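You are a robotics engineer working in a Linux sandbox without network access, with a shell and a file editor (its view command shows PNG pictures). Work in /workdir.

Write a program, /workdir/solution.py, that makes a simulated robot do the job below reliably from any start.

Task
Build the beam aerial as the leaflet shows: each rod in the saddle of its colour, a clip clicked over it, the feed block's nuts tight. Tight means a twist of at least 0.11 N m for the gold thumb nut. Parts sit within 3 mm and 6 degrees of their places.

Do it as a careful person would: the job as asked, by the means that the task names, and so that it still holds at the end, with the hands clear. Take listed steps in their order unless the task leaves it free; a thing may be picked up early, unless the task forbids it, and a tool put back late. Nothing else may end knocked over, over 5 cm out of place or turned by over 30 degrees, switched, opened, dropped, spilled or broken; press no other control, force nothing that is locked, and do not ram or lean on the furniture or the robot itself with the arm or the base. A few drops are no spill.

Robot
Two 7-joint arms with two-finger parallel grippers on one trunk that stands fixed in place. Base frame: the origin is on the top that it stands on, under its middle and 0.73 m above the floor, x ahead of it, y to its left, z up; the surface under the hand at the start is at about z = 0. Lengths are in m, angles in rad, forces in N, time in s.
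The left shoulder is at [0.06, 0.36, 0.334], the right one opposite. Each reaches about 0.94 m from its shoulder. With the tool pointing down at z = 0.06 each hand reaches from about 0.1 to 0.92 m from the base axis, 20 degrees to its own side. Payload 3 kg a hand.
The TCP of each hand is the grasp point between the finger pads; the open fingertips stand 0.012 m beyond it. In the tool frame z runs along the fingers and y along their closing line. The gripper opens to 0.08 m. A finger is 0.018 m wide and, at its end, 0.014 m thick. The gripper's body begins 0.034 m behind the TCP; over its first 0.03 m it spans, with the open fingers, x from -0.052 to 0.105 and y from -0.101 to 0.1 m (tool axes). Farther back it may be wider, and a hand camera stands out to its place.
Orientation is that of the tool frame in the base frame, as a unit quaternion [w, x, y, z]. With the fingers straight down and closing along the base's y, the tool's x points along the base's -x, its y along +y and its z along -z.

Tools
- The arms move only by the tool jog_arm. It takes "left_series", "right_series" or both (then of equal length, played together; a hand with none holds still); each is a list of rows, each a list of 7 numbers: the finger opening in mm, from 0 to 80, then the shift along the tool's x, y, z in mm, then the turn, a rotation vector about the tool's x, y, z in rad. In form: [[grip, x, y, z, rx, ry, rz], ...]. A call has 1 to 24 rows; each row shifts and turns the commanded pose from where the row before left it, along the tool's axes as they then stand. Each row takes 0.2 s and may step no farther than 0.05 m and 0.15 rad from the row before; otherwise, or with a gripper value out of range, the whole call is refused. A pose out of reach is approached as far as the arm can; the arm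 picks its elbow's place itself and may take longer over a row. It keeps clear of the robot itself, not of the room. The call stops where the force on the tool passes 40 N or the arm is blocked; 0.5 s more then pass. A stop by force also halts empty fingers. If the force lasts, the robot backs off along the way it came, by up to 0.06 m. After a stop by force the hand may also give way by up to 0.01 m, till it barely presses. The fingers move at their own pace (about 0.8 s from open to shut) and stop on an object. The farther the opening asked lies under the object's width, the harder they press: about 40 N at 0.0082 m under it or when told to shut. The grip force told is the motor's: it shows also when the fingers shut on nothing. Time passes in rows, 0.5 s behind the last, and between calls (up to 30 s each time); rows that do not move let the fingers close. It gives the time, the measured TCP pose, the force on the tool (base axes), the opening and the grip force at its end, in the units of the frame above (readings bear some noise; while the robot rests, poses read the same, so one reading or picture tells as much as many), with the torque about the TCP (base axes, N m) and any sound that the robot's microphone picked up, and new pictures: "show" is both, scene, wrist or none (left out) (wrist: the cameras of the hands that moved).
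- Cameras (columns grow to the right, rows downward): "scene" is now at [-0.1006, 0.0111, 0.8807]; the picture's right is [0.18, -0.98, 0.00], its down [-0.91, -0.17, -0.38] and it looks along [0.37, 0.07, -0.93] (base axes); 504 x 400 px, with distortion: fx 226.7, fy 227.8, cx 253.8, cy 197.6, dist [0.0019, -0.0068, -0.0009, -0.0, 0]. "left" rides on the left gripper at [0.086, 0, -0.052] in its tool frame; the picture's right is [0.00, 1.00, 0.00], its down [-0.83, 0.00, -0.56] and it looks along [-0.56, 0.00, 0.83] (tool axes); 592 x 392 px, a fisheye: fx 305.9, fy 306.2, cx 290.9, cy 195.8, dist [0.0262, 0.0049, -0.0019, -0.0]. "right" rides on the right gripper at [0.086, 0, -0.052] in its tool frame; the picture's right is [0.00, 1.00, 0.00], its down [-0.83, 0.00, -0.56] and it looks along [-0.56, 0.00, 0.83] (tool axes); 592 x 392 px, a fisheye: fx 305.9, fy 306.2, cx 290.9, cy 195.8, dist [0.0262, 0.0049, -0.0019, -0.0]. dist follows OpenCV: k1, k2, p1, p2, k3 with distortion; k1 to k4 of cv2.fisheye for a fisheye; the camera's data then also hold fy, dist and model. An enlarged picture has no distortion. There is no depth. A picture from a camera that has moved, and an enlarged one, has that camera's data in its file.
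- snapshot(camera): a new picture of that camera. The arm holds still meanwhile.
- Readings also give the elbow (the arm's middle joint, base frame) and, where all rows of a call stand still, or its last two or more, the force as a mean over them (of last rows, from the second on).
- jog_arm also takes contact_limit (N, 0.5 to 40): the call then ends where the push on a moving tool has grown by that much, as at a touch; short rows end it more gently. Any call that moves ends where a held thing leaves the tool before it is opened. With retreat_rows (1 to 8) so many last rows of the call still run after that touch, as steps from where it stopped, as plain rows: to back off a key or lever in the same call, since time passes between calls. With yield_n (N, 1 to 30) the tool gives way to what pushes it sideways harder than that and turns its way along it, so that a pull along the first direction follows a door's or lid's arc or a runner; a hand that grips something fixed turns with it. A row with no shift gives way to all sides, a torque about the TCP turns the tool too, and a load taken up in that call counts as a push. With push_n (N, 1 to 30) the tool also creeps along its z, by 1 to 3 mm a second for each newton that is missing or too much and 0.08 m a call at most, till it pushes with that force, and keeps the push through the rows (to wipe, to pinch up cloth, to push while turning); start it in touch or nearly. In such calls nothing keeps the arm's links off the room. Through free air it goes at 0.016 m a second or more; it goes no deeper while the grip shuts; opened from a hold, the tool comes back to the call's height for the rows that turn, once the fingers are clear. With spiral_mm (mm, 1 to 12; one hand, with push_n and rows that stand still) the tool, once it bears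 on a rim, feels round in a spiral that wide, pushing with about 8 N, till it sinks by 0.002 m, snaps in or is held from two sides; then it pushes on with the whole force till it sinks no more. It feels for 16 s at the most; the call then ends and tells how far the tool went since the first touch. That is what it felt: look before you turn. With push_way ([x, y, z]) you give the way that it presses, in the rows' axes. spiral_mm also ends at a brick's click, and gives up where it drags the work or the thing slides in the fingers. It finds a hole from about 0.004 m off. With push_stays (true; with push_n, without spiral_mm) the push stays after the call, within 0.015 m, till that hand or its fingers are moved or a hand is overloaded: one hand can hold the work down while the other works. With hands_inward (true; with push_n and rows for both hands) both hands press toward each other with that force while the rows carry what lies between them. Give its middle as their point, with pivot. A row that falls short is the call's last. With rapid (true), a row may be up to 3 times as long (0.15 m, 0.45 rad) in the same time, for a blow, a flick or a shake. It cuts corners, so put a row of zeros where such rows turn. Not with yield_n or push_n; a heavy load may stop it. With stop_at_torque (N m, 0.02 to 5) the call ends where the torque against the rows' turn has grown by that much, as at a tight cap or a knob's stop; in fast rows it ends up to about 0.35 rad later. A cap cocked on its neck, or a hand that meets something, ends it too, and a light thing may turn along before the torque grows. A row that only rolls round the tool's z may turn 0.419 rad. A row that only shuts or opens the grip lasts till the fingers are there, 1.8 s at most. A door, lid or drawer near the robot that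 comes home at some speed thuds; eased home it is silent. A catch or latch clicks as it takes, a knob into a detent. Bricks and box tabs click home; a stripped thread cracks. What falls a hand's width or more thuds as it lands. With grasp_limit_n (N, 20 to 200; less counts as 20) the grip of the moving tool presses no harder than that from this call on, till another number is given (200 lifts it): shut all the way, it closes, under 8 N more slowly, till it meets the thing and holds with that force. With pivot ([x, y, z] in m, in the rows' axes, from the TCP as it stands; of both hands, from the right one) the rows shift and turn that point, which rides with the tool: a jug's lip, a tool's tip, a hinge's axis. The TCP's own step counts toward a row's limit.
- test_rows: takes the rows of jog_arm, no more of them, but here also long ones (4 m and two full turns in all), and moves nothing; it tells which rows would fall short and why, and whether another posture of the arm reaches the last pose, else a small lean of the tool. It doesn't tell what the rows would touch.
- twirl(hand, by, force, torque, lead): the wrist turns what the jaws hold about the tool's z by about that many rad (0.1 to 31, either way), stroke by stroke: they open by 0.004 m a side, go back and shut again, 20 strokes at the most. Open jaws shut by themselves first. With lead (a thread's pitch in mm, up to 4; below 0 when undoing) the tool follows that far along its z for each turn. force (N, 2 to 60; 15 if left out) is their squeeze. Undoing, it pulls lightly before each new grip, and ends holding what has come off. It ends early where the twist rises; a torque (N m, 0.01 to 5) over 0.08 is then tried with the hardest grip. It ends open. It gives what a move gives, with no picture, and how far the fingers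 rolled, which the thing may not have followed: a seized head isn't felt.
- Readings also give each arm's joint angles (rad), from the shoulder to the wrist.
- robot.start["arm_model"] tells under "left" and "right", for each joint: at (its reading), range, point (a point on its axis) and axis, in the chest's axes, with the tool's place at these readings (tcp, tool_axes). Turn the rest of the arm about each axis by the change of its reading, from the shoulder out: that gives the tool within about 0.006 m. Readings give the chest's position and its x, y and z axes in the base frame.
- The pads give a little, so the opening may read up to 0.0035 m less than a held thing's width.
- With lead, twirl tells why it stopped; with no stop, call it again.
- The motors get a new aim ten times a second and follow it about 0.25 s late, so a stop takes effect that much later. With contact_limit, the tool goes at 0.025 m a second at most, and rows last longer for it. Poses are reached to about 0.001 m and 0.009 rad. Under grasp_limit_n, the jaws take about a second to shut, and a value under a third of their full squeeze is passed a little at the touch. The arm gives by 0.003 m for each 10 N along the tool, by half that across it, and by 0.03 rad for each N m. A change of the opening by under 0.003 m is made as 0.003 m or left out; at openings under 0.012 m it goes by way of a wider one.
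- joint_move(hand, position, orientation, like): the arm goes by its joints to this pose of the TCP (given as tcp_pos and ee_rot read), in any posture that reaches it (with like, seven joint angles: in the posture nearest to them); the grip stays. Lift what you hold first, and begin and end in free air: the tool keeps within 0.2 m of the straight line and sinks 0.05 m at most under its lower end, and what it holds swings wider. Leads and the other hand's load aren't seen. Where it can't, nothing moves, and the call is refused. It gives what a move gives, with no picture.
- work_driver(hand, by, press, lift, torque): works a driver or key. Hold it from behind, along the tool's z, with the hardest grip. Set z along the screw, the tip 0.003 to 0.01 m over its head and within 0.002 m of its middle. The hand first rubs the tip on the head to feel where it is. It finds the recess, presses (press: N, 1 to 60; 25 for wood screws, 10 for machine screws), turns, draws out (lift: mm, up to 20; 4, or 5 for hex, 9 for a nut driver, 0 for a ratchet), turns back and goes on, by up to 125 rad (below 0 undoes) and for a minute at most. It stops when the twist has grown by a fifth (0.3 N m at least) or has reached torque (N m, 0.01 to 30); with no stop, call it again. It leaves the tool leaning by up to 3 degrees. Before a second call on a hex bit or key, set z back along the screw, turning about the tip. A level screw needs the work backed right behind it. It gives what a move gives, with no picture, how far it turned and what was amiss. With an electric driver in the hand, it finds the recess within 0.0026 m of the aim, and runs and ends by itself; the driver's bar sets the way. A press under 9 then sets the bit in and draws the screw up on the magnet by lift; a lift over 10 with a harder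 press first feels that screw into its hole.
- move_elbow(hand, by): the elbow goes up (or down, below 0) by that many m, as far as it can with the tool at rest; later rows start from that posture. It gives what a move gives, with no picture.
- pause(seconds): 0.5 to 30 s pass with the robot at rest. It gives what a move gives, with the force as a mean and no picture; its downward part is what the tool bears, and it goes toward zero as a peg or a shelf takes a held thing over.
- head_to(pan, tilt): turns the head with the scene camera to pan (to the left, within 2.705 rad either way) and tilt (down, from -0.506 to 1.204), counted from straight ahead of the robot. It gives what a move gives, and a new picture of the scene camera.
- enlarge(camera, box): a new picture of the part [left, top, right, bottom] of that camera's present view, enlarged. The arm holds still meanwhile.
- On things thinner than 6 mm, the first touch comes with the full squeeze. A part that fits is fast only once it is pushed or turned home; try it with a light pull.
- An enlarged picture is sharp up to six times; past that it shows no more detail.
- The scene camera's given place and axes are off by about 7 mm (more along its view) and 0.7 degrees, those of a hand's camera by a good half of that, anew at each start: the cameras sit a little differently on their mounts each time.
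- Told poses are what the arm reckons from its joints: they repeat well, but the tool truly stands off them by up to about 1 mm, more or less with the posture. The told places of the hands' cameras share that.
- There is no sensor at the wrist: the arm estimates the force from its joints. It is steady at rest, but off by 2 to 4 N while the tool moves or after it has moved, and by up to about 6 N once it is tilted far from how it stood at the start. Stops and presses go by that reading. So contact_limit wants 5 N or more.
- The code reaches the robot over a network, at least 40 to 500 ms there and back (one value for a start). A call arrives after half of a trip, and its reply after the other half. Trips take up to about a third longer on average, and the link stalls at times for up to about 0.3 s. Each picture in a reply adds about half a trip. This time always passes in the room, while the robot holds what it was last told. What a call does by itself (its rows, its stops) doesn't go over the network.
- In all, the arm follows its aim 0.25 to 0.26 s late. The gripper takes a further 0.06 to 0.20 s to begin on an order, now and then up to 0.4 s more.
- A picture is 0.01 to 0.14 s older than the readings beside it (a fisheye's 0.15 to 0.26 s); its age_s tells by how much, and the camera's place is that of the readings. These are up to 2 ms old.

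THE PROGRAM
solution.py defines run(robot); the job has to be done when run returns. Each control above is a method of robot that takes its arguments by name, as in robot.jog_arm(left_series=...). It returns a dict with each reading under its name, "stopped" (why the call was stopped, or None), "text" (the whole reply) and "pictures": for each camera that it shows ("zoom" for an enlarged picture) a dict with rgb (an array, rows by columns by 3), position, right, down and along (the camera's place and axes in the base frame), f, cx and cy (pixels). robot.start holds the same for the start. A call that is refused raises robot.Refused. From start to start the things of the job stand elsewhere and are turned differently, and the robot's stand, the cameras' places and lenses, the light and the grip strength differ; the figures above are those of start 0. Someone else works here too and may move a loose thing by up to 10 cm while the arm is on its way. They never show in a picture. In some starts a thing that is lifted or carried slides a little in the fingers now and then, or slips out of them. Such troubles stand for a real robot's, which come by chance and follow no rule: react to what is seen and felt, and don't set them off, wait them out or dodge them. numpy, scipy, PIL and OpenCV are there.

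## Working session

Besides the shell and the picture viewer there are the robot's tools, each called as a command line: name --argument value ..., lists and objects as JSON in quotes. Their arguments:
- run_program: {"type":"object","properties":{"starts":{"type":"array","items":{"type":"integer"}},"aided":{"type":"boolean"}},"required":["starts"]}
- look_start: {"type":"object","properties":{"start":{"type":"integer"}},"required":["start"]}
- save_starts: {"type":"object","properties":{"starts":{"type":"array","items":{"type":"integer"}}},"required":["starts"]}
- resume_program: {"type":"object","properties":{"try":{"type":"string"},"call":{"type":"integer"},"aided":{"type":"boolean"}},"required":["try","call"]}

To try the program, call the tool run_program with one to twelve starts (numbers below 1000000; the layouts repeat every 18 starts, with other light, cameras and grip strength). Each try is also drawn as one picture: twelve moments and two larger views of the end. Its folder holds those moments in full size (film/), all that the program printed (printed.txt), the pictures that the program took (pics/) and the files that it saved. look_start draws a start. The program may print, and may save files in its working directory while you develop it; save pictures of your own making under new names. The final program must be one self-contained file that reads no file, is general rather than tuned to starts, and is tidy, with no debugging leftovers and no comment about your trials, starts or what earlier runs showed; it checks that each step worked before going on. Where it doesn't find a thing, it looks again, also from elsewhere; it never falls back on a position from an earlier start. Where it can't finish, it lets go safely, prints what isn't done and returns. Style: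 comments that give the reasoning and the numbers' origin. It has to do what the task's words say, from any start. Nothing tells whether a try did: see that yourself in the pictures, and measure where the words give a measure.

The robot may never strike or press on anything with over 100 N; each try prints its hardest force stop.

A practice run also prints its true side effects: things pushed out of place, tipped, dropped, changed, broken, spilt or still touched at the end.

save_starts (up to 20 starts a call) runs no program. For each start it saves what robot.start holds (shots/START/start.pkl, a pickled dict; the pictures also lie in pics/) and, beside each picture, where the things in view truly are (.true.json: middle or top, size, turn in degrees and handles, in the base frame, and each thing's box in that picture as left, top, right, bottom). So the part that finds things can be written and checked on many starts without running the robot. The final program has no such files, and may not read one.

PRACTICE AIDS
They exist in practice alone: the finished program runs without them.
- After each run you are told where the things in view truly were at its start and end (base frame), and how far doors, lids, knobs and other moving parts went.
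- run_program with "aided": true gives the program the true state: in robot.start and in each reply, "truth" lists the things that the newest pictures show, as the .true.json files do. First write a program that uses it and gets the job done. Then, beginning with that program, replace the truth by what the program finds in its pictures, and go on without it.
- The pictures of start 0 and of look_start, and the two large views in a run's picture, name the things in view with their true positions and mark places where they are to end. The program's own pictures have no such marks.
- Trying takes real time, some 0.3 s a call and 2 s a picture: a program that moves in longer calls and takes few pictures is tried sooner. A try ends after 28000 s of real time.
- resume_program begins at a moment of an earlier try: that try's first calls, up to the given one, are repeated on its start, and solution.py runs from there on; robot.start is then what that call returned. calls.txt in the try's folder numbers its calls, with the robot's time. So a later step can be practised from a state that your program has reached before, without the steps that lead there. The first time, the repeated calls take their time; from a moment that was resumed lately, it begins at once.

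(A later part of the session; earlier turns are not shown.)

```bash
cd /workdir; cat src/d_fit.py src/e_match.py
```

```text
EDGE = 0.07  # Grain changes the log colour by about 0.02, a true edge by 0.1 or more.


def nudged(T, axes, step):
    """T after a shift and a turn about its own origin, both along the given axes."""
    return pose(T[:3, 3] + axes @ step[:3], turn(*(axes @ step[3:]))[:3, :3] @ T[:3, :3])


class Edges:
    """Where a picture has edges near those of a shape. Offsets are in pixels along the normals."""

    def __init__(self, view, solids, T, axes, spread, blockers, most=600):
        self.view = view
        found = edges_seen(view, solids, T, blockers)
        chosen = np.random.default_rng(0).permutation(len(found[0]))[:most]
        self.points, self.normals, self.outline = (a[chosen] for a in found)
        self.weights = np.where(self.outline, 1.0, 0.6)
        if len(self.points) < 12:
            return
        self.pixels = view.project(carry(T, self.points))
        self.slopes = np.column_stack([self.offsets(nudged(T, axes, 1e-3 * step)) * 1e3
                                       for step in np.diag(spread)])
        self.fine = max(0.9, 0.15 * MM * view.scale(carry(T, self.points.mean(0))))
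        self.reach = int(min(110, np.abs(self.slopes).sum(1).max() + 4 * self.fine))
        steps = np.arange(-self.reach - 2, self.reach + 3)
        line = self.pixels[:, None] + steps[:, None] * self.normals[:, None]
        aside = 1.3 * self.normals[:, None, ::-1] * [1, -1]
        left, middle, right = (view.profile(line + k * aside) for k in (-1, 0, 1))
        colours = (left + middle + right) / 3
        # An edge that crosses the line at a slant changes the colour sideways too: take that off.
        change = norm(colours[:, 2:] - colours[:, :-2]) - 0.6 * norm(right - left)[:, 1:-1]
        before, here, after = change[:, :-2], change[:, 1:-1], change[:, 2:]
        peak = (here >= before) & (here > after) & (here > 0)
        self.strength = np.where(peak, here ** 2 / (here ** 2 + EDGE ** 2), 0).astype(np.float32)
        self.sharp = np.where(peak, here, 0)
        self.places = steps[2:-2] + np.where(
            peak, 0.5 * (after - before) / np.maximum(2 * here - before - after, 1e-6), 0)

    def offsets(self, T):
        return ((self.view.project(carry(T, self.points)) - self.pixels) * self.normals).sum(1)

    def search(self):
        """The step, in units of the spread, that puts most edges on edges: a cloud of guesses
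        is narrowed round the best, while the edges are blurred less and less."""
        rng = np.random.default_rng(0)
        free = norm(self.slopes.T) > 0
        typical = np.sqrt((self.slopes ** 2).sum(1).mean())
        guesses = rng.uniform(-1, 1, (4000, 6)) * free
        rows = np.arange(len(self.points))
        for size in (0.1, 0.06, 0.035, 0.02, 0.01):
            width = max(self.fine, size * typical)
            spill = np.exp(-0.5 * (np.arange(-int(3 * width), int(3 * width) + 1) / width) ** 2)
            table = np.minimum(cv2.filter2D(self.strength, -1, spill[None],
                                            borderType=cv2.BORDER_CONSTANT), 1)
            columns = np.clip(np.rint(guesses @ self.slopes.T) + self.reach, 0, 2 * self.reach)
            scores = table[rows, columns.astype(int)] @ self.weights / self.weights.sum()
            best = guesses[np.argsort(0.01 * (guesses ** 2).sum(1) - scores)[:60]]
            guesses = np.vstack([best, np.repeat(best, 25, 0)
                                 + rng.normal(0, 1.5 * size, (1500, 6)) * free]).clip(-1.1, 1.1)
        return best[0]

    def match(self, offsets, width):
        """For each point the picture's edge that is strongest and nearest, and its worth."""
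        near = np.exp(-0.5 * ((self.places - offsets[:, None]) / width) ** 2)
        rows, columns = np.arange(len(near)), (np.sqrt(self.sharp) * near).argmax(1)
        return self.places[rows, columns], self.strength[rows, columns] * near[rows, columns]


def fit(view, solids, T, spread, axes=np.eye(3), blockers=()):
    """Moves a shape from T onto its edges in the picture, by up to spread (three shifts and
    three turns along the axes). Gives the pose and the share of its outline that was found."""
    spread = np.array(spread, float)
    edges = Edges(view, solids, T, axes, spread, blockers)
    if len(edges.points) < 12:
        return T, 0.0
    start, step = T, edges.search()
    # The search was linear in the step, so take the edges anew where it ended.
    edges = Edges(view, solids, nudged(start, axes, step * spread), axes, spread, blockers)
    if len(edges.points) < 12:
        return T, 0.0
    for width in edges.fine * np.array([3, 2.5, 2, 2, 1.5, 1.5, 1.5]):
        offsets = edges.offsets(nudged(start, axes, step * spread))
        places, worth = edges.match(offsets, width)
        # Points on one edge err together, so all of them count as about 20 measurements.
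        weighted = edges.slopes.T * worth * edges.weights * 20 / len(worth) / edges.fine ** 2
        step = step + np.linalg.solve(weighted @ edges.slopes + 4 * np.eye(6),
                                      weighted @ (places - offsets) - 4 * step)
    T = nudged(start, axes, step * spread)
    worth = edges.match(edges.offsets(T), 2 * edges.fine)[1]
    return T, float(worth[edges.outline].mean()) if edges.outline.any() else 0.0


def calibrate(views, poses, blockers, boom=None):
    """The true camera's pose in the told one, and the boom's pose if that isn't given, from one
    camera's views of the boom and the boom's pose as fitted in each of them alone."""
    tiny = np.full(6, 1e-4)
    seen = [Edges(v, SHAPES["boom"], T, np.eye(3), tiny, b)
            for v, T, b in zip(views, poses, blockers)]
    matches = [e.match(np.zeros(len(e.points)), 2 * e.fine) for e in seen]
    # How far off things may be: the camera on its mount (a hand's camera about half as much as
    # the head's), the boom (it stands level on the bench), and the arm in each view.
    if boom is None:
        sigma = [[4 * MM] * 3, [0.35 * DEG] * 3, [10 * MM, 10 * MM, 0.4 * MM], [0.02 * DEG] * 2, [3 * DEG]]
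        boom = pose(poses[0][:3, 3] * [1, 1, 0], (0, 0, bearing(poses[0][:3, 0])))
    else:
        sigma = [[5 * MM, 5 * MM, 9 * MM], [0.5 * DEG] * 3, [0.2 * MM] * 3, [0.02 * DEG] * 3]
    sigma = np.concatenate(sigma + [[0.25 * MM] * 3, [0.03 * DEG] * 3] * len(views))

    def unpack(x):
        x = (x * sigma).reshape(-1, 6)
        return pose(x[0, :3], x[0, 3:]), nudged(boom, np.eye(3), x[1]), x[2:]

    def misfit(x):
        fix, placed, slack = unpack(x)
        out = [x]
        for e, (places, worth), off in zip(seen, matches, slack):
            T = e.view.camera @ inverse(e.view.told @ fix @ pose(off[:3], off[3:])) @ placed
            out.append((e.offsets(T) - places) / e.fine * np.sqrt(worth * 60 / len(worth)))
        return np.concatenate(out)

    return unpack(least_squares(misfit, np.zeros(len(sigma))).x)[:2]

# ----------------------------------------------------------------------------------------
# Finding shapes by their colours.
# ----------------------------------------------------------------------------------------

TABLE_RGB = np.array([140.0, 105.0, 75.0])  # the bench top in plain light


def table_colour(rgb):
    """The bench's colour in this picture: the densest cluster of colours near its brown."""
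    logs = np.log(rgb[::6, ::6].reshape(-1, 3) + 5.0)
    mix = np.array([[1, -1, 0], [0, -1, 1], [0.05, 0.1, 0.05]])  # lightness counts little
    middle = np.log(TABLE_RGB + 5)
    for width in (0.12, 0.09, 0.06, 0.05, 0.04):
        weights = np.exp(-0.5 * (norm((logs - middle) @ mix.T) / width) ** 2) + 1e-12
        middle = weights @ logs / weights.sum()
    return np.exp(middle) - 5


def stuffs(rgb, table):
    """For each stuff a map, 0 to 1, of where the picture shows it. Scaling the bench to its
    plain colour takes out the camera's cast and exposure; the bench then has a hue of 28
    degrees and a saturation of 0.46, or down to 0.25 in the sun."""
    scaled = cv2.GaussianBlur(rgb.astype(np.float32), (0, 0), 0.6) * (TABLE_RGB / table)
    hue, saturation, value = cv2.split(cv2.cvtColor(scaled.astype(np.float32), cv2.COLOR_RGB2HSV))
    value /= TABLE_RGB[0]

    def tint(middle, width, least):
        off = np.abs((hue - middle + 180) % 360 - 180)
        return (ramp(off, width + 4, width - 4) * ramp(saturation, least - 0.07, least + 0.07)
                * ramp(value, 0.12, 0.25))

    maps = {"red": tint(356, 16, 0.45), "orange": tint(27, 13, 0.66), "yellow": tint(52, 12, 0.45),
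            "green": tint(115, 40, 0.3), "blue": tint(213, 20, 0.4), "purple": tint(282, 28, 0.33),
            "pale": ramp(saturation, 0.29, 0.17) * ramp(value, 0.45, 0.7),
            "black": ramp(saturation, 0.38, 0.26) * ramp(value, 0.85, 0.6)}
    maps["gold"] = np.maximum(maps["yellow"], tint(33, 12, 0.68))
    maps["table"] = tint(28, 14, 0.2) * ramp(saturation, 0.68, 0.58)
    return maps


def covered(view, things, grown, capsules=((), (), ())):
    """A map of the pixels that the things and capsules cover, each grown by that many metres."""
    pieces = []
    for solids, T in things:
        for solid in solids:
            # Small solids by their corners; long ones are bent by the lens, so piece by piece.
            points = carry(T, solid.corners if solid.reach < 0.04 else solid.points[::5])
            along = points @ np.linalg.svd(points - points.mean(0), full_matrices=False)[2][0]
            pieces += [(points[(along >= start) & (along < start + 0.08)], grown + solid.radius)
                       for start in np.arange(along.min(), along.max(), 0.07)]
    ball = unit(np.array([p for p in itertools.product((-1, -0.4, 0.4, 1), repeat=3)]))
    for first, second, radius in zip(*capsules):
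        centres = np.linspace(first, second, int(norm(second - first) / 0.06) + 2)
        pieces += [(np.vstack([a + radius * ball, b + radius * ball]), grown)
                   for a, b in zip(centres, centres[1:])]
    mask = np.zeros(view.rgb.shape[:2], np.uint8)
    for points, rim in pieces:
        points = points[unit(points - view.eye) @ view.camera[:3, 2] > 0.2]
        if len(points) > 2:
            hull = cv2.convexHull(view.project(points).clip(-4000, 5000).astype(np.int32))
            width = 2 * rim * view.f[0] / norm(points - view.eye).mean()
            cv2.fillConvexPoly(mask, hull, 1)
            cv2.polylines(mask, [hull], True, 1, 1 + min(100, int(width)))
    return mask


def level_grid(centre, half, cell):
    steps = np.arange(-half, half + 1) * cell
    return np.stack(np.meshgrid(centre[0] + steps, centre[1] + steps, centre[2:]), -1)[:, :, 0]


def peaks(grid, share, least):
    """The places of a map's peaks, the highest first. Broad flat tops are left out: they are
    bigger things, such as the robot, the leaflet or the floor."""
    tops = (share > least) & (share >= cv2.dilate(share, np.ones((11, 11), np.uint8)))
    tops &= cv2.blur(share, (33, 33)) < 0.6 * share
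    return grid[tops][np.argsort(-share[tops])]


class Patch:
    """A level square through a shape, on which it is tried in several poses and shifts."""

    def __init__(self, solids, poses, centre, slack, cell):
        self.poses, self.cell = [pose(centre) @ T for T in poses], cell
        self.centre = np.mean([T[:3, 3] for T in self.poses], 0)
        self.level = self.centre[2]
        # Seen at a slant, the shape covers up to half as much again.
        self.half = int(1.5 * max(norm(solid.middle) + solid.reach for solid in solids) / cell) + 6
        self.spare = int(slack / cell)
        self.grid = level_grid(self.centre, self.half + self.spare, cell)
        steps = range(-self.spare, self.spare + 1, 1 + self.spare // 9)
        self.moves = np.array(list(itertools.product(steps, repeat=2)))

    def index(self, points):
        return ((points - self.centre)[:, :2] / self.cell + self.half).clip(0, 2 * self.half)

    @staticmethod
    def stride(points):
        return 1 + len(points) // 160

    def cells(self, indices):
        """For each shift, where some of these cells (column, row) lie in the flattened grid."""
        rows = np.array([1, len(self.grid)])
        return (indices[::self.stride(indices)] @ rows)[None] + ((self.moves + self.spare) @ rows)[:, None]

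    def best(self, scores):
        table = np.array([scores(T) for T in self.poses])
        k, move = np.unravel_index(table.argmax(), table.shape)
        return float(table.max()), shift(*self.moves[move] * self.cell) @ self.poses[k]


class Survey:
    """A view's colour maps, less what known things hide, seen from above on level planes."""

    def __init__(self, view, table):
        self.view, self.blockers = view, []
        self.maps = {name: share.astype(np.float32) for name, share in stuffs(view.rgb, table).items()}
        self.maps["seen"] = np.ones(view.rgb.shape[:2], np.float32)

    def hide(self, things, grown, *capsules):
        self.blockers += things
        mask = covered(self.view, things, grown, *capsules) > 0
        for share in self.maps.values():
            share[mask] = 0

    def at(self, name, points):
        pixels = self.view.project(points).astype(np.float32)
        return cv2.remap(self.maps[name], pixels, None, cv2.INTER_LINEAR)

    def slants(self, grid):
        """For a grid on a level plane, the picture's edges as complex numbers: up to 1 in size,
        at twice the angle of the edge's normal, so that dark to light counts as light to dark."""
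        colours = self.view.profile(self.view.project(grid))
        down, right = np.gradient(colours, axis=(0, 1))
        change = 2 * (right + 1j * down)
        seen = cv2.erode(self.at("seen", grid), np.ones((3, 3), np.uint8))
        return seen * (change ** 2).sum(2) / ((np.abs(change) ** 2).sum(2) + EDGE ** 2)

    def plane(self, height, cell):
        eye = self.view.eye
        return level_grid([*eye[:2], height], int(min(0.9, 1.6 * (eye[2] - height)) / cell), cell)

    def blobs(self, name, height, size):
        """Places on the plane at that height round which a fair share of a patch of that size
        shows the stuff."""
        grid = self.plane(height, size / 8)
        return peaks(grid, cv2.GaussianBlur(self.at(name, grid), (0, 0), 3), 0.15)

    def knots(self, height):
        """Places where edges of many directions meet, as at a part but not at a shadow's rim."""
        grid = self.plane(height, 1.5 * MM)
        slants = self.slants(grid)
        total, real, imaginary = (cv2.GaussianBlur(part.astype(np.float32), (0, 0), 5)
                                  for part in (np.abs(slants), slants.real, slants.imag))
        return peaks(grid, total - np.hypot(real, imaginary), 0.12)

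    def onto(self, level, points):
        """Where the eye sees the points on the plane at that height."""
        rays = points - self.view.eye
        return self.view.eye + rays * ((level - self.view.eye[2]) / rays[:, 2:])

    def match(self, solids, poses, centre, slack, cell=MM):
        """Tries each pose, given about the centre, shifted level by up to slack. Gives the best
        with its score: 1 where each stuff fills its outline and ends there."""
        patch, rim = Patch(solids, poses, centre, slack, cell), 4
        names = sorted({solid.stuff for solid in solids} & set(self.maps))
        maps = {name: self.at(name, patch.grid).ravel() for name in [*names, "seen"]}

        def share(name, mask):
            cells = patch.cells(np.argwhere(mask)[:, ::-1])
            seen = maps["seen"][cells].sum(1)
            return maps[name][cells].sum(1) / (seen + 1), seen / max(1, cells.shape[1])

        def scores(T):
            masks = {name: np.zeros((2 * patch.half + 1,) * 2, np.uint8) for name in names}
            for solid in solids:
                if solid.stuff in masks:
                    corners = patch.index(self.onto(patch.level, carry(T, solid.hull)))
                    outline = cv2.convexHull((8 * corners).astype(np.int32))
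                    cv2.fillConvexPoly(masks[solid.stuff], outline, 1, shift=3)
            score = 0
            for name, mask in masks.items():
                ring = cv2.dilate(mask, np.ones((2 * rim + 1,) * 2, np.uint8)) - mask
                (inside, seen), (outside, _) = share(name, mask), share(name, ring)
                # What is mostly hidden can't vouch for much.
                score += (inside - outside) * ramp(seen, 0.1, 0.6) / len(masks)
            return score

        return patch.best(scores)

    def trace(self, solids, poses, centre, slack):
        """As match, but scored by the edges alone. These last where the sun bleaches a colour
        or a face lies in deep shade."""
        patch = Patch(solids, poses, centre, slack, MM)
        slants, shown = self.slants(patch.grid).ravel(), self.at("seen", patch.grid).ravel()

        def scores(T):
            points, along = edges_from(self.view.eye, solids, T)[:2]
            here, ahead = (self.onto(patch.level, carry(T, points + k * MM * along)) for k in (0, 1))
            normals = np.exp(-2j * bearing((ahead - here).T))[::patch.stride(points)]
            cells = patch.cells(np.rint(patch.index(here)).astype(int))
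            seen = shown[cells].mean(1)
            return -(slants[cells] * normals).real.mean(1) / (seen + 0.01) * ramp(seen, 0.1, 0.6)

        return patch.best(scores)

    def shares(self, solids, T, names):
        """For each of the stuffs, the share of the solids' picture that shows it."""
        inside = covered(self.view, [(solids, T)], 0) > 0
        return [self.maps[name][inside].sum() / (self.maps["seen"][inside].sum() + 1) for name in names]


def find_boom(survey):
    """The boom's pose and a score, from the row of its six coloured saddles."""
    spots = np.array([[x * MM, 0, 0.05] for x in SADDLE_X.values()])
    best = 0.0, None
    for colour in ("green", "blue", "purple", "red"):
        for blob in survey.blobs(colour, 0.05, 0.03)[:6]:
            poses = np.array([pose(blob * [1, 1, 0], (0, 0, yaw)) @ shift(-SADDLE_X[colour] * MM)
                              for yaw in np.arange(0, 360, 1.5) * DEG])
            patch = np.array(list(itertools.product((-8, 0, 8), (-8, 0, 8), (0,)))) * MM
            score = np.mean([survey.at(name, np.einsum("nij,pj->npi", poses[:, :3, :3], spot + patch)
                                       + poses[:, None, :3, 3]).mean(1)
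                             for name, spot in zip(COLOURS, spots)], 0)
            if score.max() > best[0]:
                best = score.max(), poses[score.argmax()]
    return best
```

```bash
cd /workdir; cat src/k_sight.py
```

```text
# ----------------------------------------------------------------------------------------
# Looking: the boom and the leaflet first, then the cameras' errors, then the parts.
# ----------------------------------------------------------------------------------------

SADDLES = [solid for solid in SHAPES["boom"] if solid.stuff in COLOURS and solid.reach > 0.02]
BOOM_ROOM = box((-258, 232), 30, (30, WALL), "pale")
MOSAIC_ZOOM = 4  # gives about a pixel to the mm on the bench
# Big and gaudy parts are looked for first, so that a rod's tip isn't taken for a nut, nor its
# shaft for a clip. Each has the stuff and the size of the blob that gives it away.
MARKS = {"block": ("black", 0.03), **{colour: (colour, 0.016) for colour in COLOURS},
         "nut": ("gold", 0.016), "clip": ("pale", 0.024)}
# A find's worth is its score times the share of its outline that a fit bears out. That is 0.5
# to 0.8 for a part in plain view, about 0.25 in glaring sun, and under 0.3 for a stray blob.
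SURE, DOUBTFUL = 0.33, 0.17


def lying(kind):
    """The ways a part can lie on the bench, the likeliest first, each at all its yaws."""
    if kind == "clip":  # on its side, its legs, its back or one leg
        ways = [((90, 0), 360, 15), ((0, 0), 180, 15), ((180, 0), 180, 15), ((0, 90), 360, 15)]
    elif kind == "nut":
        ways = [((0, 0), 1, 1), ((180, 0), 1, 1), ((90, 0), 360, 20)]
    else:
        ways = [((0, 0), 180, 4)]
    return [[resting(kind, turn(z=yaw * DEG) @ turn(x * DEG, y * DEG)) for yaw in range(0, span, step)]
            for (x, y), span, step in ways]


LYING = {kind: lying(kind) for kind in MARKS}


def level_spread(length, angle):
    return [length, length, 0, 0, 0, angle]


def tinted(survey, kind, T):
    """How far, from 0 to 1, the colours bear out a find by edges. The sun leaves a part its
    colour only on the sides, a tenth of what is seen; in shade a clip's back can look black."""
    stuff = SHAPES[kind][0].stuff
    solids = [solid for solid in SHAPES[kind] if solid.stuff == stuff]
    own, *others = survey.shares(solids, T, [stuff, *COLOURS])
    if stuff in ("pale", "black"):
        return ramp(own, 0.1, 0.25)
    return ramp(own, 0.02, 0.12) * (own > 0.8 * max(others))


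def identify(survey, kind, centre, slack, favoured=None):
    """The worth and the pose of the best find of that kind near the centre, by its colours or,
    if these leave doubt, by its edges. Of two ways of lying that look alike, the favoured
    pose's wins, or else the likeliest."""
    solids, best = SHAPES[kind], (0.0, None)
    up = (LYING[kind][0][0] if favoured is None else favoured)[2, :3]
    for way in (survey.match, survey.trace):
        matches = [way(solids, poses, centre * [1, 1, 0], slack) for poses in LYING[kind]]
        for score, T in matches:
            if score < max(0.28, 0.72 * max(score for score, _ in matches)):
                continue
            angle = {"clip": 14, "nut": 14 * (abs(T[2, 2]) < 0.5)}.get(kind, 4) * DEG
            for size in (1, 0.4):
                T, share = fit(survey.view, solids, T, level_spread(3.5 * MM * size, angle * size),
                               blockers=survey.blockers)
            if way == survey.trace:  # Edges are thin, so it is the fitted pose's score that counts.
                score = way(solids, [T], np.zeros(3), MM)[0] * tinted(survey, kind, T)
            alike = np.abs(T[2, :2] ** 2 - up[:2] ** 2).max() < 0.5 or kind == "nut"
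            worth = score * share * (1.0 if alike and abs(T[2, 2] - up[2]) < 0.5 else 0.92)
            best = max(best, (worth, T), key=lambda found: found[0])
        if best[0] > 0.55:
            break
    return best


def place_boom(view, table, guess, blockers):
    """The boom's pose in the view of a camera that may be 30 mm off, and the share found."""
    turns = [turn(z=bearing(guess[:3, 0]) + a * DEG) for a in (-2, -1, 0, 1, 2)]
    T = Survey(view, table).match(SADDLES, turns, guess[:3, 3] * [1, 1, 0], 0.032, 2 * MM)[1]
    for length, angle in ((10 * MM, 1.5 * DEG), (2 * MM, 0.7 * DEG)):
        T, share = fit(view, SHAPES["boom"], T, [length] * 3 + [angle] * 3, blockers=blockers)
    return T, share


def distance_to(cells):
    return 0.01 * cv2.distanceTransform((~cells).astype(np.uint8), cv2.DIST_L2, 3)


class Bench:
    """A map of the bench in cells of 10 mm, with the boom in its middle."""

    def __init__(self, room):
        self.room = room
        steps = np.arange(-100, 100) * 0.01
        self.cells = carry(room.boom, np.stack(np.meshgrid(steps, steps, [0]), -1)[:, :, 0])
        self.bare, self.taken, self.top = np.zeros((3, *self.cells.shape[:2]), bool)
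        self.free = None  # how far round each cell a part can be set down

    def index(self, points):
        local = carry(inverse(self.room.boom), points)
        return tuple(np.rint(local[..., k] / 0.01 + 100).astype(int).clip(0, 199) for k in (1, 0))

    def shown(self, survey):
        """The cells that are near enough, and seen steeply enough, to find a part on them."""
        sight = self.cells - survey.view.eye
        return ((survey.view.f[0] / norm(sight) > 650) & (unit(sight)[..., 2] < -0.45)
                & (survey.at("seen", self.cells) > 0.99))

    def note_top(self, survey):
        """The top is the rectangle round the broad bare stretches that hang together at the boom.
        The bench's pale rim, widened to a cell, parts it from brown things beyond."""
        maps, view = survey.maps, survey.view
        size = int(0.006 * view.f[0] / view.eye[2]) * 2 + 1
        maps["bare"] = cv2.erode(np.maximum(maps["table"], 1 - maps["seen"]), np.ones((size, size)))
        self.bare |= (self.shown(survey) & (survey.at("bare", self.cells) > 0.5)
                      & (self.room.wall_gap(self.cells) > 0))
        labels = cv2.connectedComponents((distance_to(~self.bare) > 0.025).astype(np.uint8))[1]
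        rows, columns = np.nonzero(np.isin(labels, labels[70:130, 70:130]) & (labels > 0))
        self.top[rows.min() - 2:rows.max() + 3, columns.min() - 2:columns.max() + 3] = True

    def note_clutter(self, survey):
        """Takes in a survey from which all known things are hidden. Strange things are those that
        are left, if they are bigger than a part that is still to be found."""
        room = self.room
        plain = survey.at("table", self.cells) + survey.at("pale", self.cells)
        self.taken |= self.shown(survey) & (plain < 0.3)
        strange = self.taken & ~self.bare & (distance_to(~self.top) > 0.015)
        known = cKDTree(np.vstack([carry(T, SKINS[kind])[:, :2] for kind, T in room.things()]))
        strange[strange] = known.query(self.cells[strange][:, :2])[0] > 0.03
        _, labels, stats, _ = cv2.connectedComponentsWithStats(strange.astype(np.uint8))
        strange &= stats[labels, cv2.CC_STAT_AREA] > 20
        room.clutter = np.vstack([self.cells[strange] + z * UP for z in (0.01, 0.03, 0.05, 0.07)])
        # Holes of up to 50 mm are where known parts lay. Keep well off edges and strange things.
        level = distance_to(distance_to(self.bare) > 0.026) > 0.026
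        self.free = np.minimum(distance_to(~level), distance_to(strange | ~self.top) - 0.07)

    def spots(self):
        return self.cells[::3, ::3][self.free[::3, ::3] > 0.045]

    def bears(self, points):
        return self.free[self.index(points)].min() > 0.015


class Sight:
    def __init__(self, robot, room, arms):
        self.robot, self.room, self.arms = robot, room, arms
        self.scene, self.fix = robot.start["pictures"]["scene"], None
        self.table = table_colour(self.scene["rgb"])
        self.bench = None
        self.phantoms = []  # kinds and places of finds that a close look didn't bear out

    def turn_head(self, pan, tilt):
        self.scene = self.robot.head_to(pan=pan, tilt=tilt)["pictures"]["scene"]
        self.table = table_colour(self.scene["rgb"])

    def survey(self, view, arm=None, without=None):
        """The survey of the head's view or the arm's, less the robot and all known things."""
        survey = Survey(view, arm.table if arm else self.table)
        links = [[column[:5 if each is arm else 7] for column in each.chain.links(each.joints)]
                 for each in self.arms]
        survey.hide([], 0, [np.concatenate(column) for column in zip(*links)])
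        survey.hide([], 14 * MM, self.room.trunk)
        survey.hide(self.room.solids(without), 2.5 * MM)
        survey.hide(arm.solids() if arm else [], 1 * MM)
        return survey

    def find_fixtures(self):
        """Finds the boom and the leaflet in the head's picture, turning the head if need be. That
        is good to 20 mm before the camera is calibrated, which is enough to move the arms."""
        room = self.room
        for head in (None, (0, 1.2), (0.5, 1.0), (-0.5, 1.0)):
            if head:
                self.turn_head(*head)
            survey = Survey(View(self.scene, self.fix), self.table)
            score, boom = find_boom(survey)
            if score < 0.3:  # A stray blob of one colour gives a sixth.
                continue
            room.boom = boom if self.fix is None else room.boom
            turns = [turn(z=bearing(boom[:3, 0]) + a * DEG) for a in range(-12, 13, 3)]
            T = boom @ shift(y=0.2)  # It stands somewhere behind the boom and faces it.
            for slack in (0.24, 0.03):
                score, T = survey.match(SHAPES["leaflet"], turns, T[:3, 3], slack, 6 * MM)
            if score > 0.35:
                room.leaflet = fit(survey.view, SHAPES["leaflet"], T, level_spread(0.015, 3 * DEG))[0]
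                return
        raise Setback("the boom and the leaflet aren't to be seen")

    def calibrate_hand(self, arm):
        """Looks at the boom from four sides, two heights and both ends; that tells the camera's
        error on its mount from the boom's pose."""
        room, stands = self.room, []
        parked = arm.other.chain.links(arm.other.park)
        for side in range(4):
            choices = []
            for x in (-0.14, -0.05, 0.04, 0.12):
                T = downward(carry(room.boom, (x, 0, 0.13 + 0.07 * (side % 2))),
                             bearing(room.boom[:3, 0]) + side * np.pi / 2)
                found = room.gap(carry(T, hand_points(0.08)), parked).min() > 0.02 and arm.posture(T, spare=0.2)
                if found:
                    choices.append((found[0] + (2 if side < 2 else -2) * x, found[1]))
            stands += sorted(choices, key=lambda pair: pair[0])[:1]
        seen = []
        for _, joints in sorted(stands, key=lambda pair: -pair[1][6]):
            try:
                arm.travel(joints)
            except Setback:
                continue
            along = (arm.tcp - room.boom)[:3, 3] @ room.boom[:3, 0]
            view = arm.look(carry(room.boom, [(along + x, 0, 0.05) for x in (-0.11, 0.11)]))
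            arm.table = table_colour(view.rgb)
            T, share = place_boom(view, arm.table, room.boom, arm.solids())
            if share > 0.4:
                seen.append((view, T, arm.solids()))
        if len(seen) < 2:
            raise Setback(f"the {arm.hand} hand's camera doesn't see the boom")
        arm.fix, arm.boom = calibrate(*zip(*seen))

    def mosaic(self):
        """The head's view of the bench within the arms' reach, put together from enlarged tiles."""
        view = View(self.scene, self.fix)
        ground = np.array([(x, y, z) for x in np.arange(-0.06, 0.9, 0.02)
                           for y in np.arange(-0.74, 0.75, 0.02) for z in (0, 0.04)])
        ground = ground[(self.room.wall_gap(ground) > 0) & (norm(ground) < 0.9)]
        pixels = view.project(ground).clip(0, view.size - 1)
        low, high = pixels.min(0), pixels.max(0)
        focal = MOSAIC_ZOOM * view.f[0]
        centre, size = MOSAIC_ZOOM * (view.centre - low), (MOSAIC_ZOOM * (high - low)).astype(int)
        lens = {name: self.scene[name] for name in ("position", "right", "down", "along")}
        lens.update(f=focal, cx=centre[0], cy=centre[1], rgb=np.zeros((size[1], size[0], 3), np.uint8))
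        flat = (np.stack(np.meshgrid(*map(np.arange, size)), -1) - centre) / focal
        points = carry(view.told, np.dstack([flat, np.ones(size[::-1])]))
        counts = np.ceil(size / view.size[0]).astype(int)
        for index in itertools.product(*map(range, counts)):
            first, last = size * index // counts, size * np.add(index, 1) // counts
            # Tiles overlap a little, since the enlarged picture is free of the lens's distortion.
            frame = np.r_[low + first / MOSAIC_ZOOM - 4, low + last / MOSAIC_ZOOM + 4]
            frame = frame.clip(0, np.tile(view.size, 2)).astype(int).tolist()
            tile = View(self.robot.enlarge(camera="scene", box=frame)["pictures"]["zoom"])
            part = np.s_[first[1]:last[1], first[0]:last[0]]
            lens["rgb"][part] = cv2.remap(tile.rgb, tile.project(points[part]).astype(np.float32), None,
                                          cv2.INTER_CUBIC, borderMode=cv2.BORDER_REPLICATE)
        return View(lens, self.fix)

    def overview(self):
        """Parks the arms and looks for the missing parts from the head. The first time, the
        boom, whose pose the hands have measured, calibrates the head's camera."""
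        for arm in self.arms:
            arm.retire()
        self.turn_head(0, 1.2)
        view = self.mosaic()
        if self.bench is None:
            T, share = place_boom(view, self.table, self.room.boom, [])
            self.fix = calibrate([view], [T], [[]], self.room.boom)[0] if share > 0.4 else np.eye(4)
            view = View(view.picture, self.fix)
            self.bench = Bench(self.room)
        self.find_fixtures()
        return self.gather(self.survey(view))

    def missing(self, kind):
        return sum(seat.kind == kind for seat in SEATS) - sum(part.kind == kind for part in self.room.parts)

    def within_reach(self, points):
        """The robot stands at the bench's front edge, and an arm reaches 0.94 m."""
        room = self.room
        reach = np.min([norm(points - arm.chain.shoulder) for arm in self.arms], 0)
        return ((points[..., 0] > -0.03) & (reach < 0.94) & (room.wall_gap(points) > 0)
                & (capsule_gap(points, *room.trunk) > -0.01))

    def close_up(self, arm, kind, T, without=None):
        """The survey of an enlarged picture of a part at T, by the arm's camera or the head's."""
        corners = carry(T, CORNERS[kind])
        points = np.vstack([corners + 0.018 * way for way in np.r_[np.eye(3)[:2], -np.eye(3)[:2]]])
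        view = arm.look(points) if arm else enlarged(
            self.robot, "scene", View(self.scene, self.fix), points, self.fix)
        return self.survey(view, arm, without)

    def take_finds(self, survey, arm, kind, places, slack):
        """Notes the missing parts of a kind that lie at the places. A doubtful find gets a
        second look, enlarged, which is sharper and is exposed for that spot."""
        finds = [identify(survey, kind, place, slack) for place in places]
        done, looks = [part.pose for part in self.room.loose(kind)], 0
        for worth, T in sorted(finds, key=lambda found: -found[0]):
            if worth < DOUBTFUL or not self.missing(kind):
                break
            if any(norm((other - T)[:3, 3]) < 0.016 for other in done):
                continue
            done.append(T)
            need = SURE + 0.12 * sum(other == kind and norm(at - T[:3, 3]) < 0.012
                                     for other, at in self.phantoms)
            if worth < need + 0.05 and looks < 3:
                looks += 1
                print("doubt", kind, round(worth, 2), T[:3, 3])
                worth, T = identify(self.close_up(arm, kind, T), kind, T[:3, 3], 0.008)
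            if worth > need:
                print("found", kind, round(worth, 2), T[:3, 3], T[2, :3].round())
                self.room.parts.append(Part(kind, T))
                survey.hide([(SHAPES[kind], T)], 2.5 * MM)

    def gather(self, survey, arm=None):
        """Notes the missing parts that the survey shows: by their colours, and failing that, by
        knots of edges. Gives the cells that it shows clearly."""
        bench = self.bench
        bench.note_top(survey)

        def on_bench(places):
            return list(places[self.within_reach(places) & bench.top[bench.index(places)]])

        for kind, (stuff, size) in MARKS.items():
            if not self.missing(kind):
                continue
            blobs = on_bench(survey.blobs(stuff, 0.01, size))
            if kind in COLOURS:  # A blob may be a rod's tip, with the hub hidden.
                blobs += [(a + b) / 2 for a, b in itertools.combinations(blobs[:6], 2)
                          if abs(norm(a - b) - (ROD_LENGTH[kind] - 14) * MM) < 0.01]
            self.take_finds(survey, arm, kind, blobs[:24], 0.4 * size)
        for kind in filter(self.missing, MARKS):
            self.take_finds(survey, arm, kind, on_bench(survey.knots(0.008))[:24], 0.02)
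        bench.note_clutter(survey)
        return distance_to(~bench.shown(survey)) > 0.02

    def all_found(self):
        return not any(self.missing(kind) for kind in MARKS)

    def best_stand(self, odds):
        """The arm, and its posture, whose camera has most of the odds in view; and those cells."""
        room, some = self.room, odds > 0.02 * odds.max()
        some[1::2] = some[:, 1::2] = False
        cells, stands = self.bench.cells[some] + 0.008 * UP, []
        walls = [([BOOM_ROOM], room.boom), (SHAPES["leaflet"], room.leaflet)]
        spots = self.bench.cells[30:135:10, 30:175:10][self.bench.top[30:135:10, 30:175:10]]
        for spot, yaw in itertools.product(spots[spots[:, 0] > 0.08], range(0, 360, 45)):
            T = downward(spot + 0.19 * UP, yaw * DEG)
            view = self.arms[0].camera_at(T)
            near = np.nonzero((norm(cells - view.eye) < 0.4) & view.shows(view.project(cells), 25))[0]
            rays = view.eye + np.linspace(0.3, 0.95, 5)[:, None, None] * (cells[near] - view.eye)
            near = near[~hidden(view.eye, cells[near], walls) & (capsule_gap(rays, *room.trunk).min(0) > 0)]
            stands.append((odds[some][near].sum(), T, cells[near]))
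        choices = []
        for gain, T, cells in sorted(stands, key=lambda stand: -stand[0]):
            if not gain or (choices and gain < 0.7 * max(choice[0] for choice in choices)):
                break
            for arm in self.arms:
                parked = arm.other.chain.links(arm.other.park)
                found = room.gap(carry(T, hand_points(0.08)), parked).min() > 0.02 and arm.posture(T, spare=0.15)
                if found and found[0] < 1.5:
                    choices.append((gain * (0.75 if arm.stands_at(arm.park) else 1), arm, found[1], cells))
        return max(choices, key=lambda choice: choice[0])[1:] if choices else None

    def comb(self, odds, views, found):
        """Looks with the hands' cameras where the odds of a find are best, till found()."""
        odds = odds * self.within_reach(self.bench.cells)
        odds *= LEAFLET_ROOM.gap(carry(inverse(self.room.leaflet), self.bench.cells + MM * UP)) > 0
        for _ in range(views):
            stand = None if found() else self.best_stand(odds)
            if stand is None:
                return
            arm, joints, cells = stand
            odds[cKDTree(cells).query(self.bench.cells, distance_upper_bound=0.03)[0] < 1] *= 0.3
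            try:
                arm.travel(joints)
            except Setback:
                continue
            odds[self.gather(self.survey(arm.look(), arm), arm)] *= 0.05

    def search(self, found, near=None):
        """Looks for missing parts till found(): first near a place, if one is given; then from the
        head; then with the hands, above all where the head doesn't see."""
        for arm in self.arms:
            if not found() and not arm.stands_at(arm.park) and self.bench:
                arm.rise()
                self.gather(self.survey(arm.look(), arm), arm)
        if near is not None:
            self.comb(np.exp(-0.5 * (norm((self.bench.cells - near)[..., :2]) / 0.08) ** 2), 2, found)
        if not found():
            seen = self.overview()
            odds = np.exp(-0.5 * (norm(self.bench.cells - self.room.boom[:3, 3]) / 0.25) ** 2)
            self.comb(odds * np.where(seen, 0.03, 1), 14, found)

    def examine(self, arm, part):
        """Measures a loose part from close by. One that isn't there is struck off the list."""
        survey = self.close_up(arm, part.kind, part.pose, part)
        if resting(part.kind, part.pose)[2, 3] < part.pose[2, 3] - 0.02:  # It lies on the aerial.
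            T, worth = fit(survey.view, SHAPES[part.kind], part.pose, [4 * MM] * 3 + [8 * DEG] * 3, blockers=survey.blockers)
            worth *= 0.6
        else:
            worth, T = identify(survey, part.kind, part.pose[:3, 3], 0.014, part.pose)
        print("examine", part.kind, arm.hand, round(worth, 2), T is not None and ((T - part.pose)[:3, 3] / MM, T[2, :3]))
        if worth > 0.8 * SURE:
            part.pose = T
            return
        self.room.parts.remove(part)
        self.phantoms.append((part.kind, part.pose[:3, 3]))
        raise Setback(f"the {part.kind} part isn't where it was seen")
```

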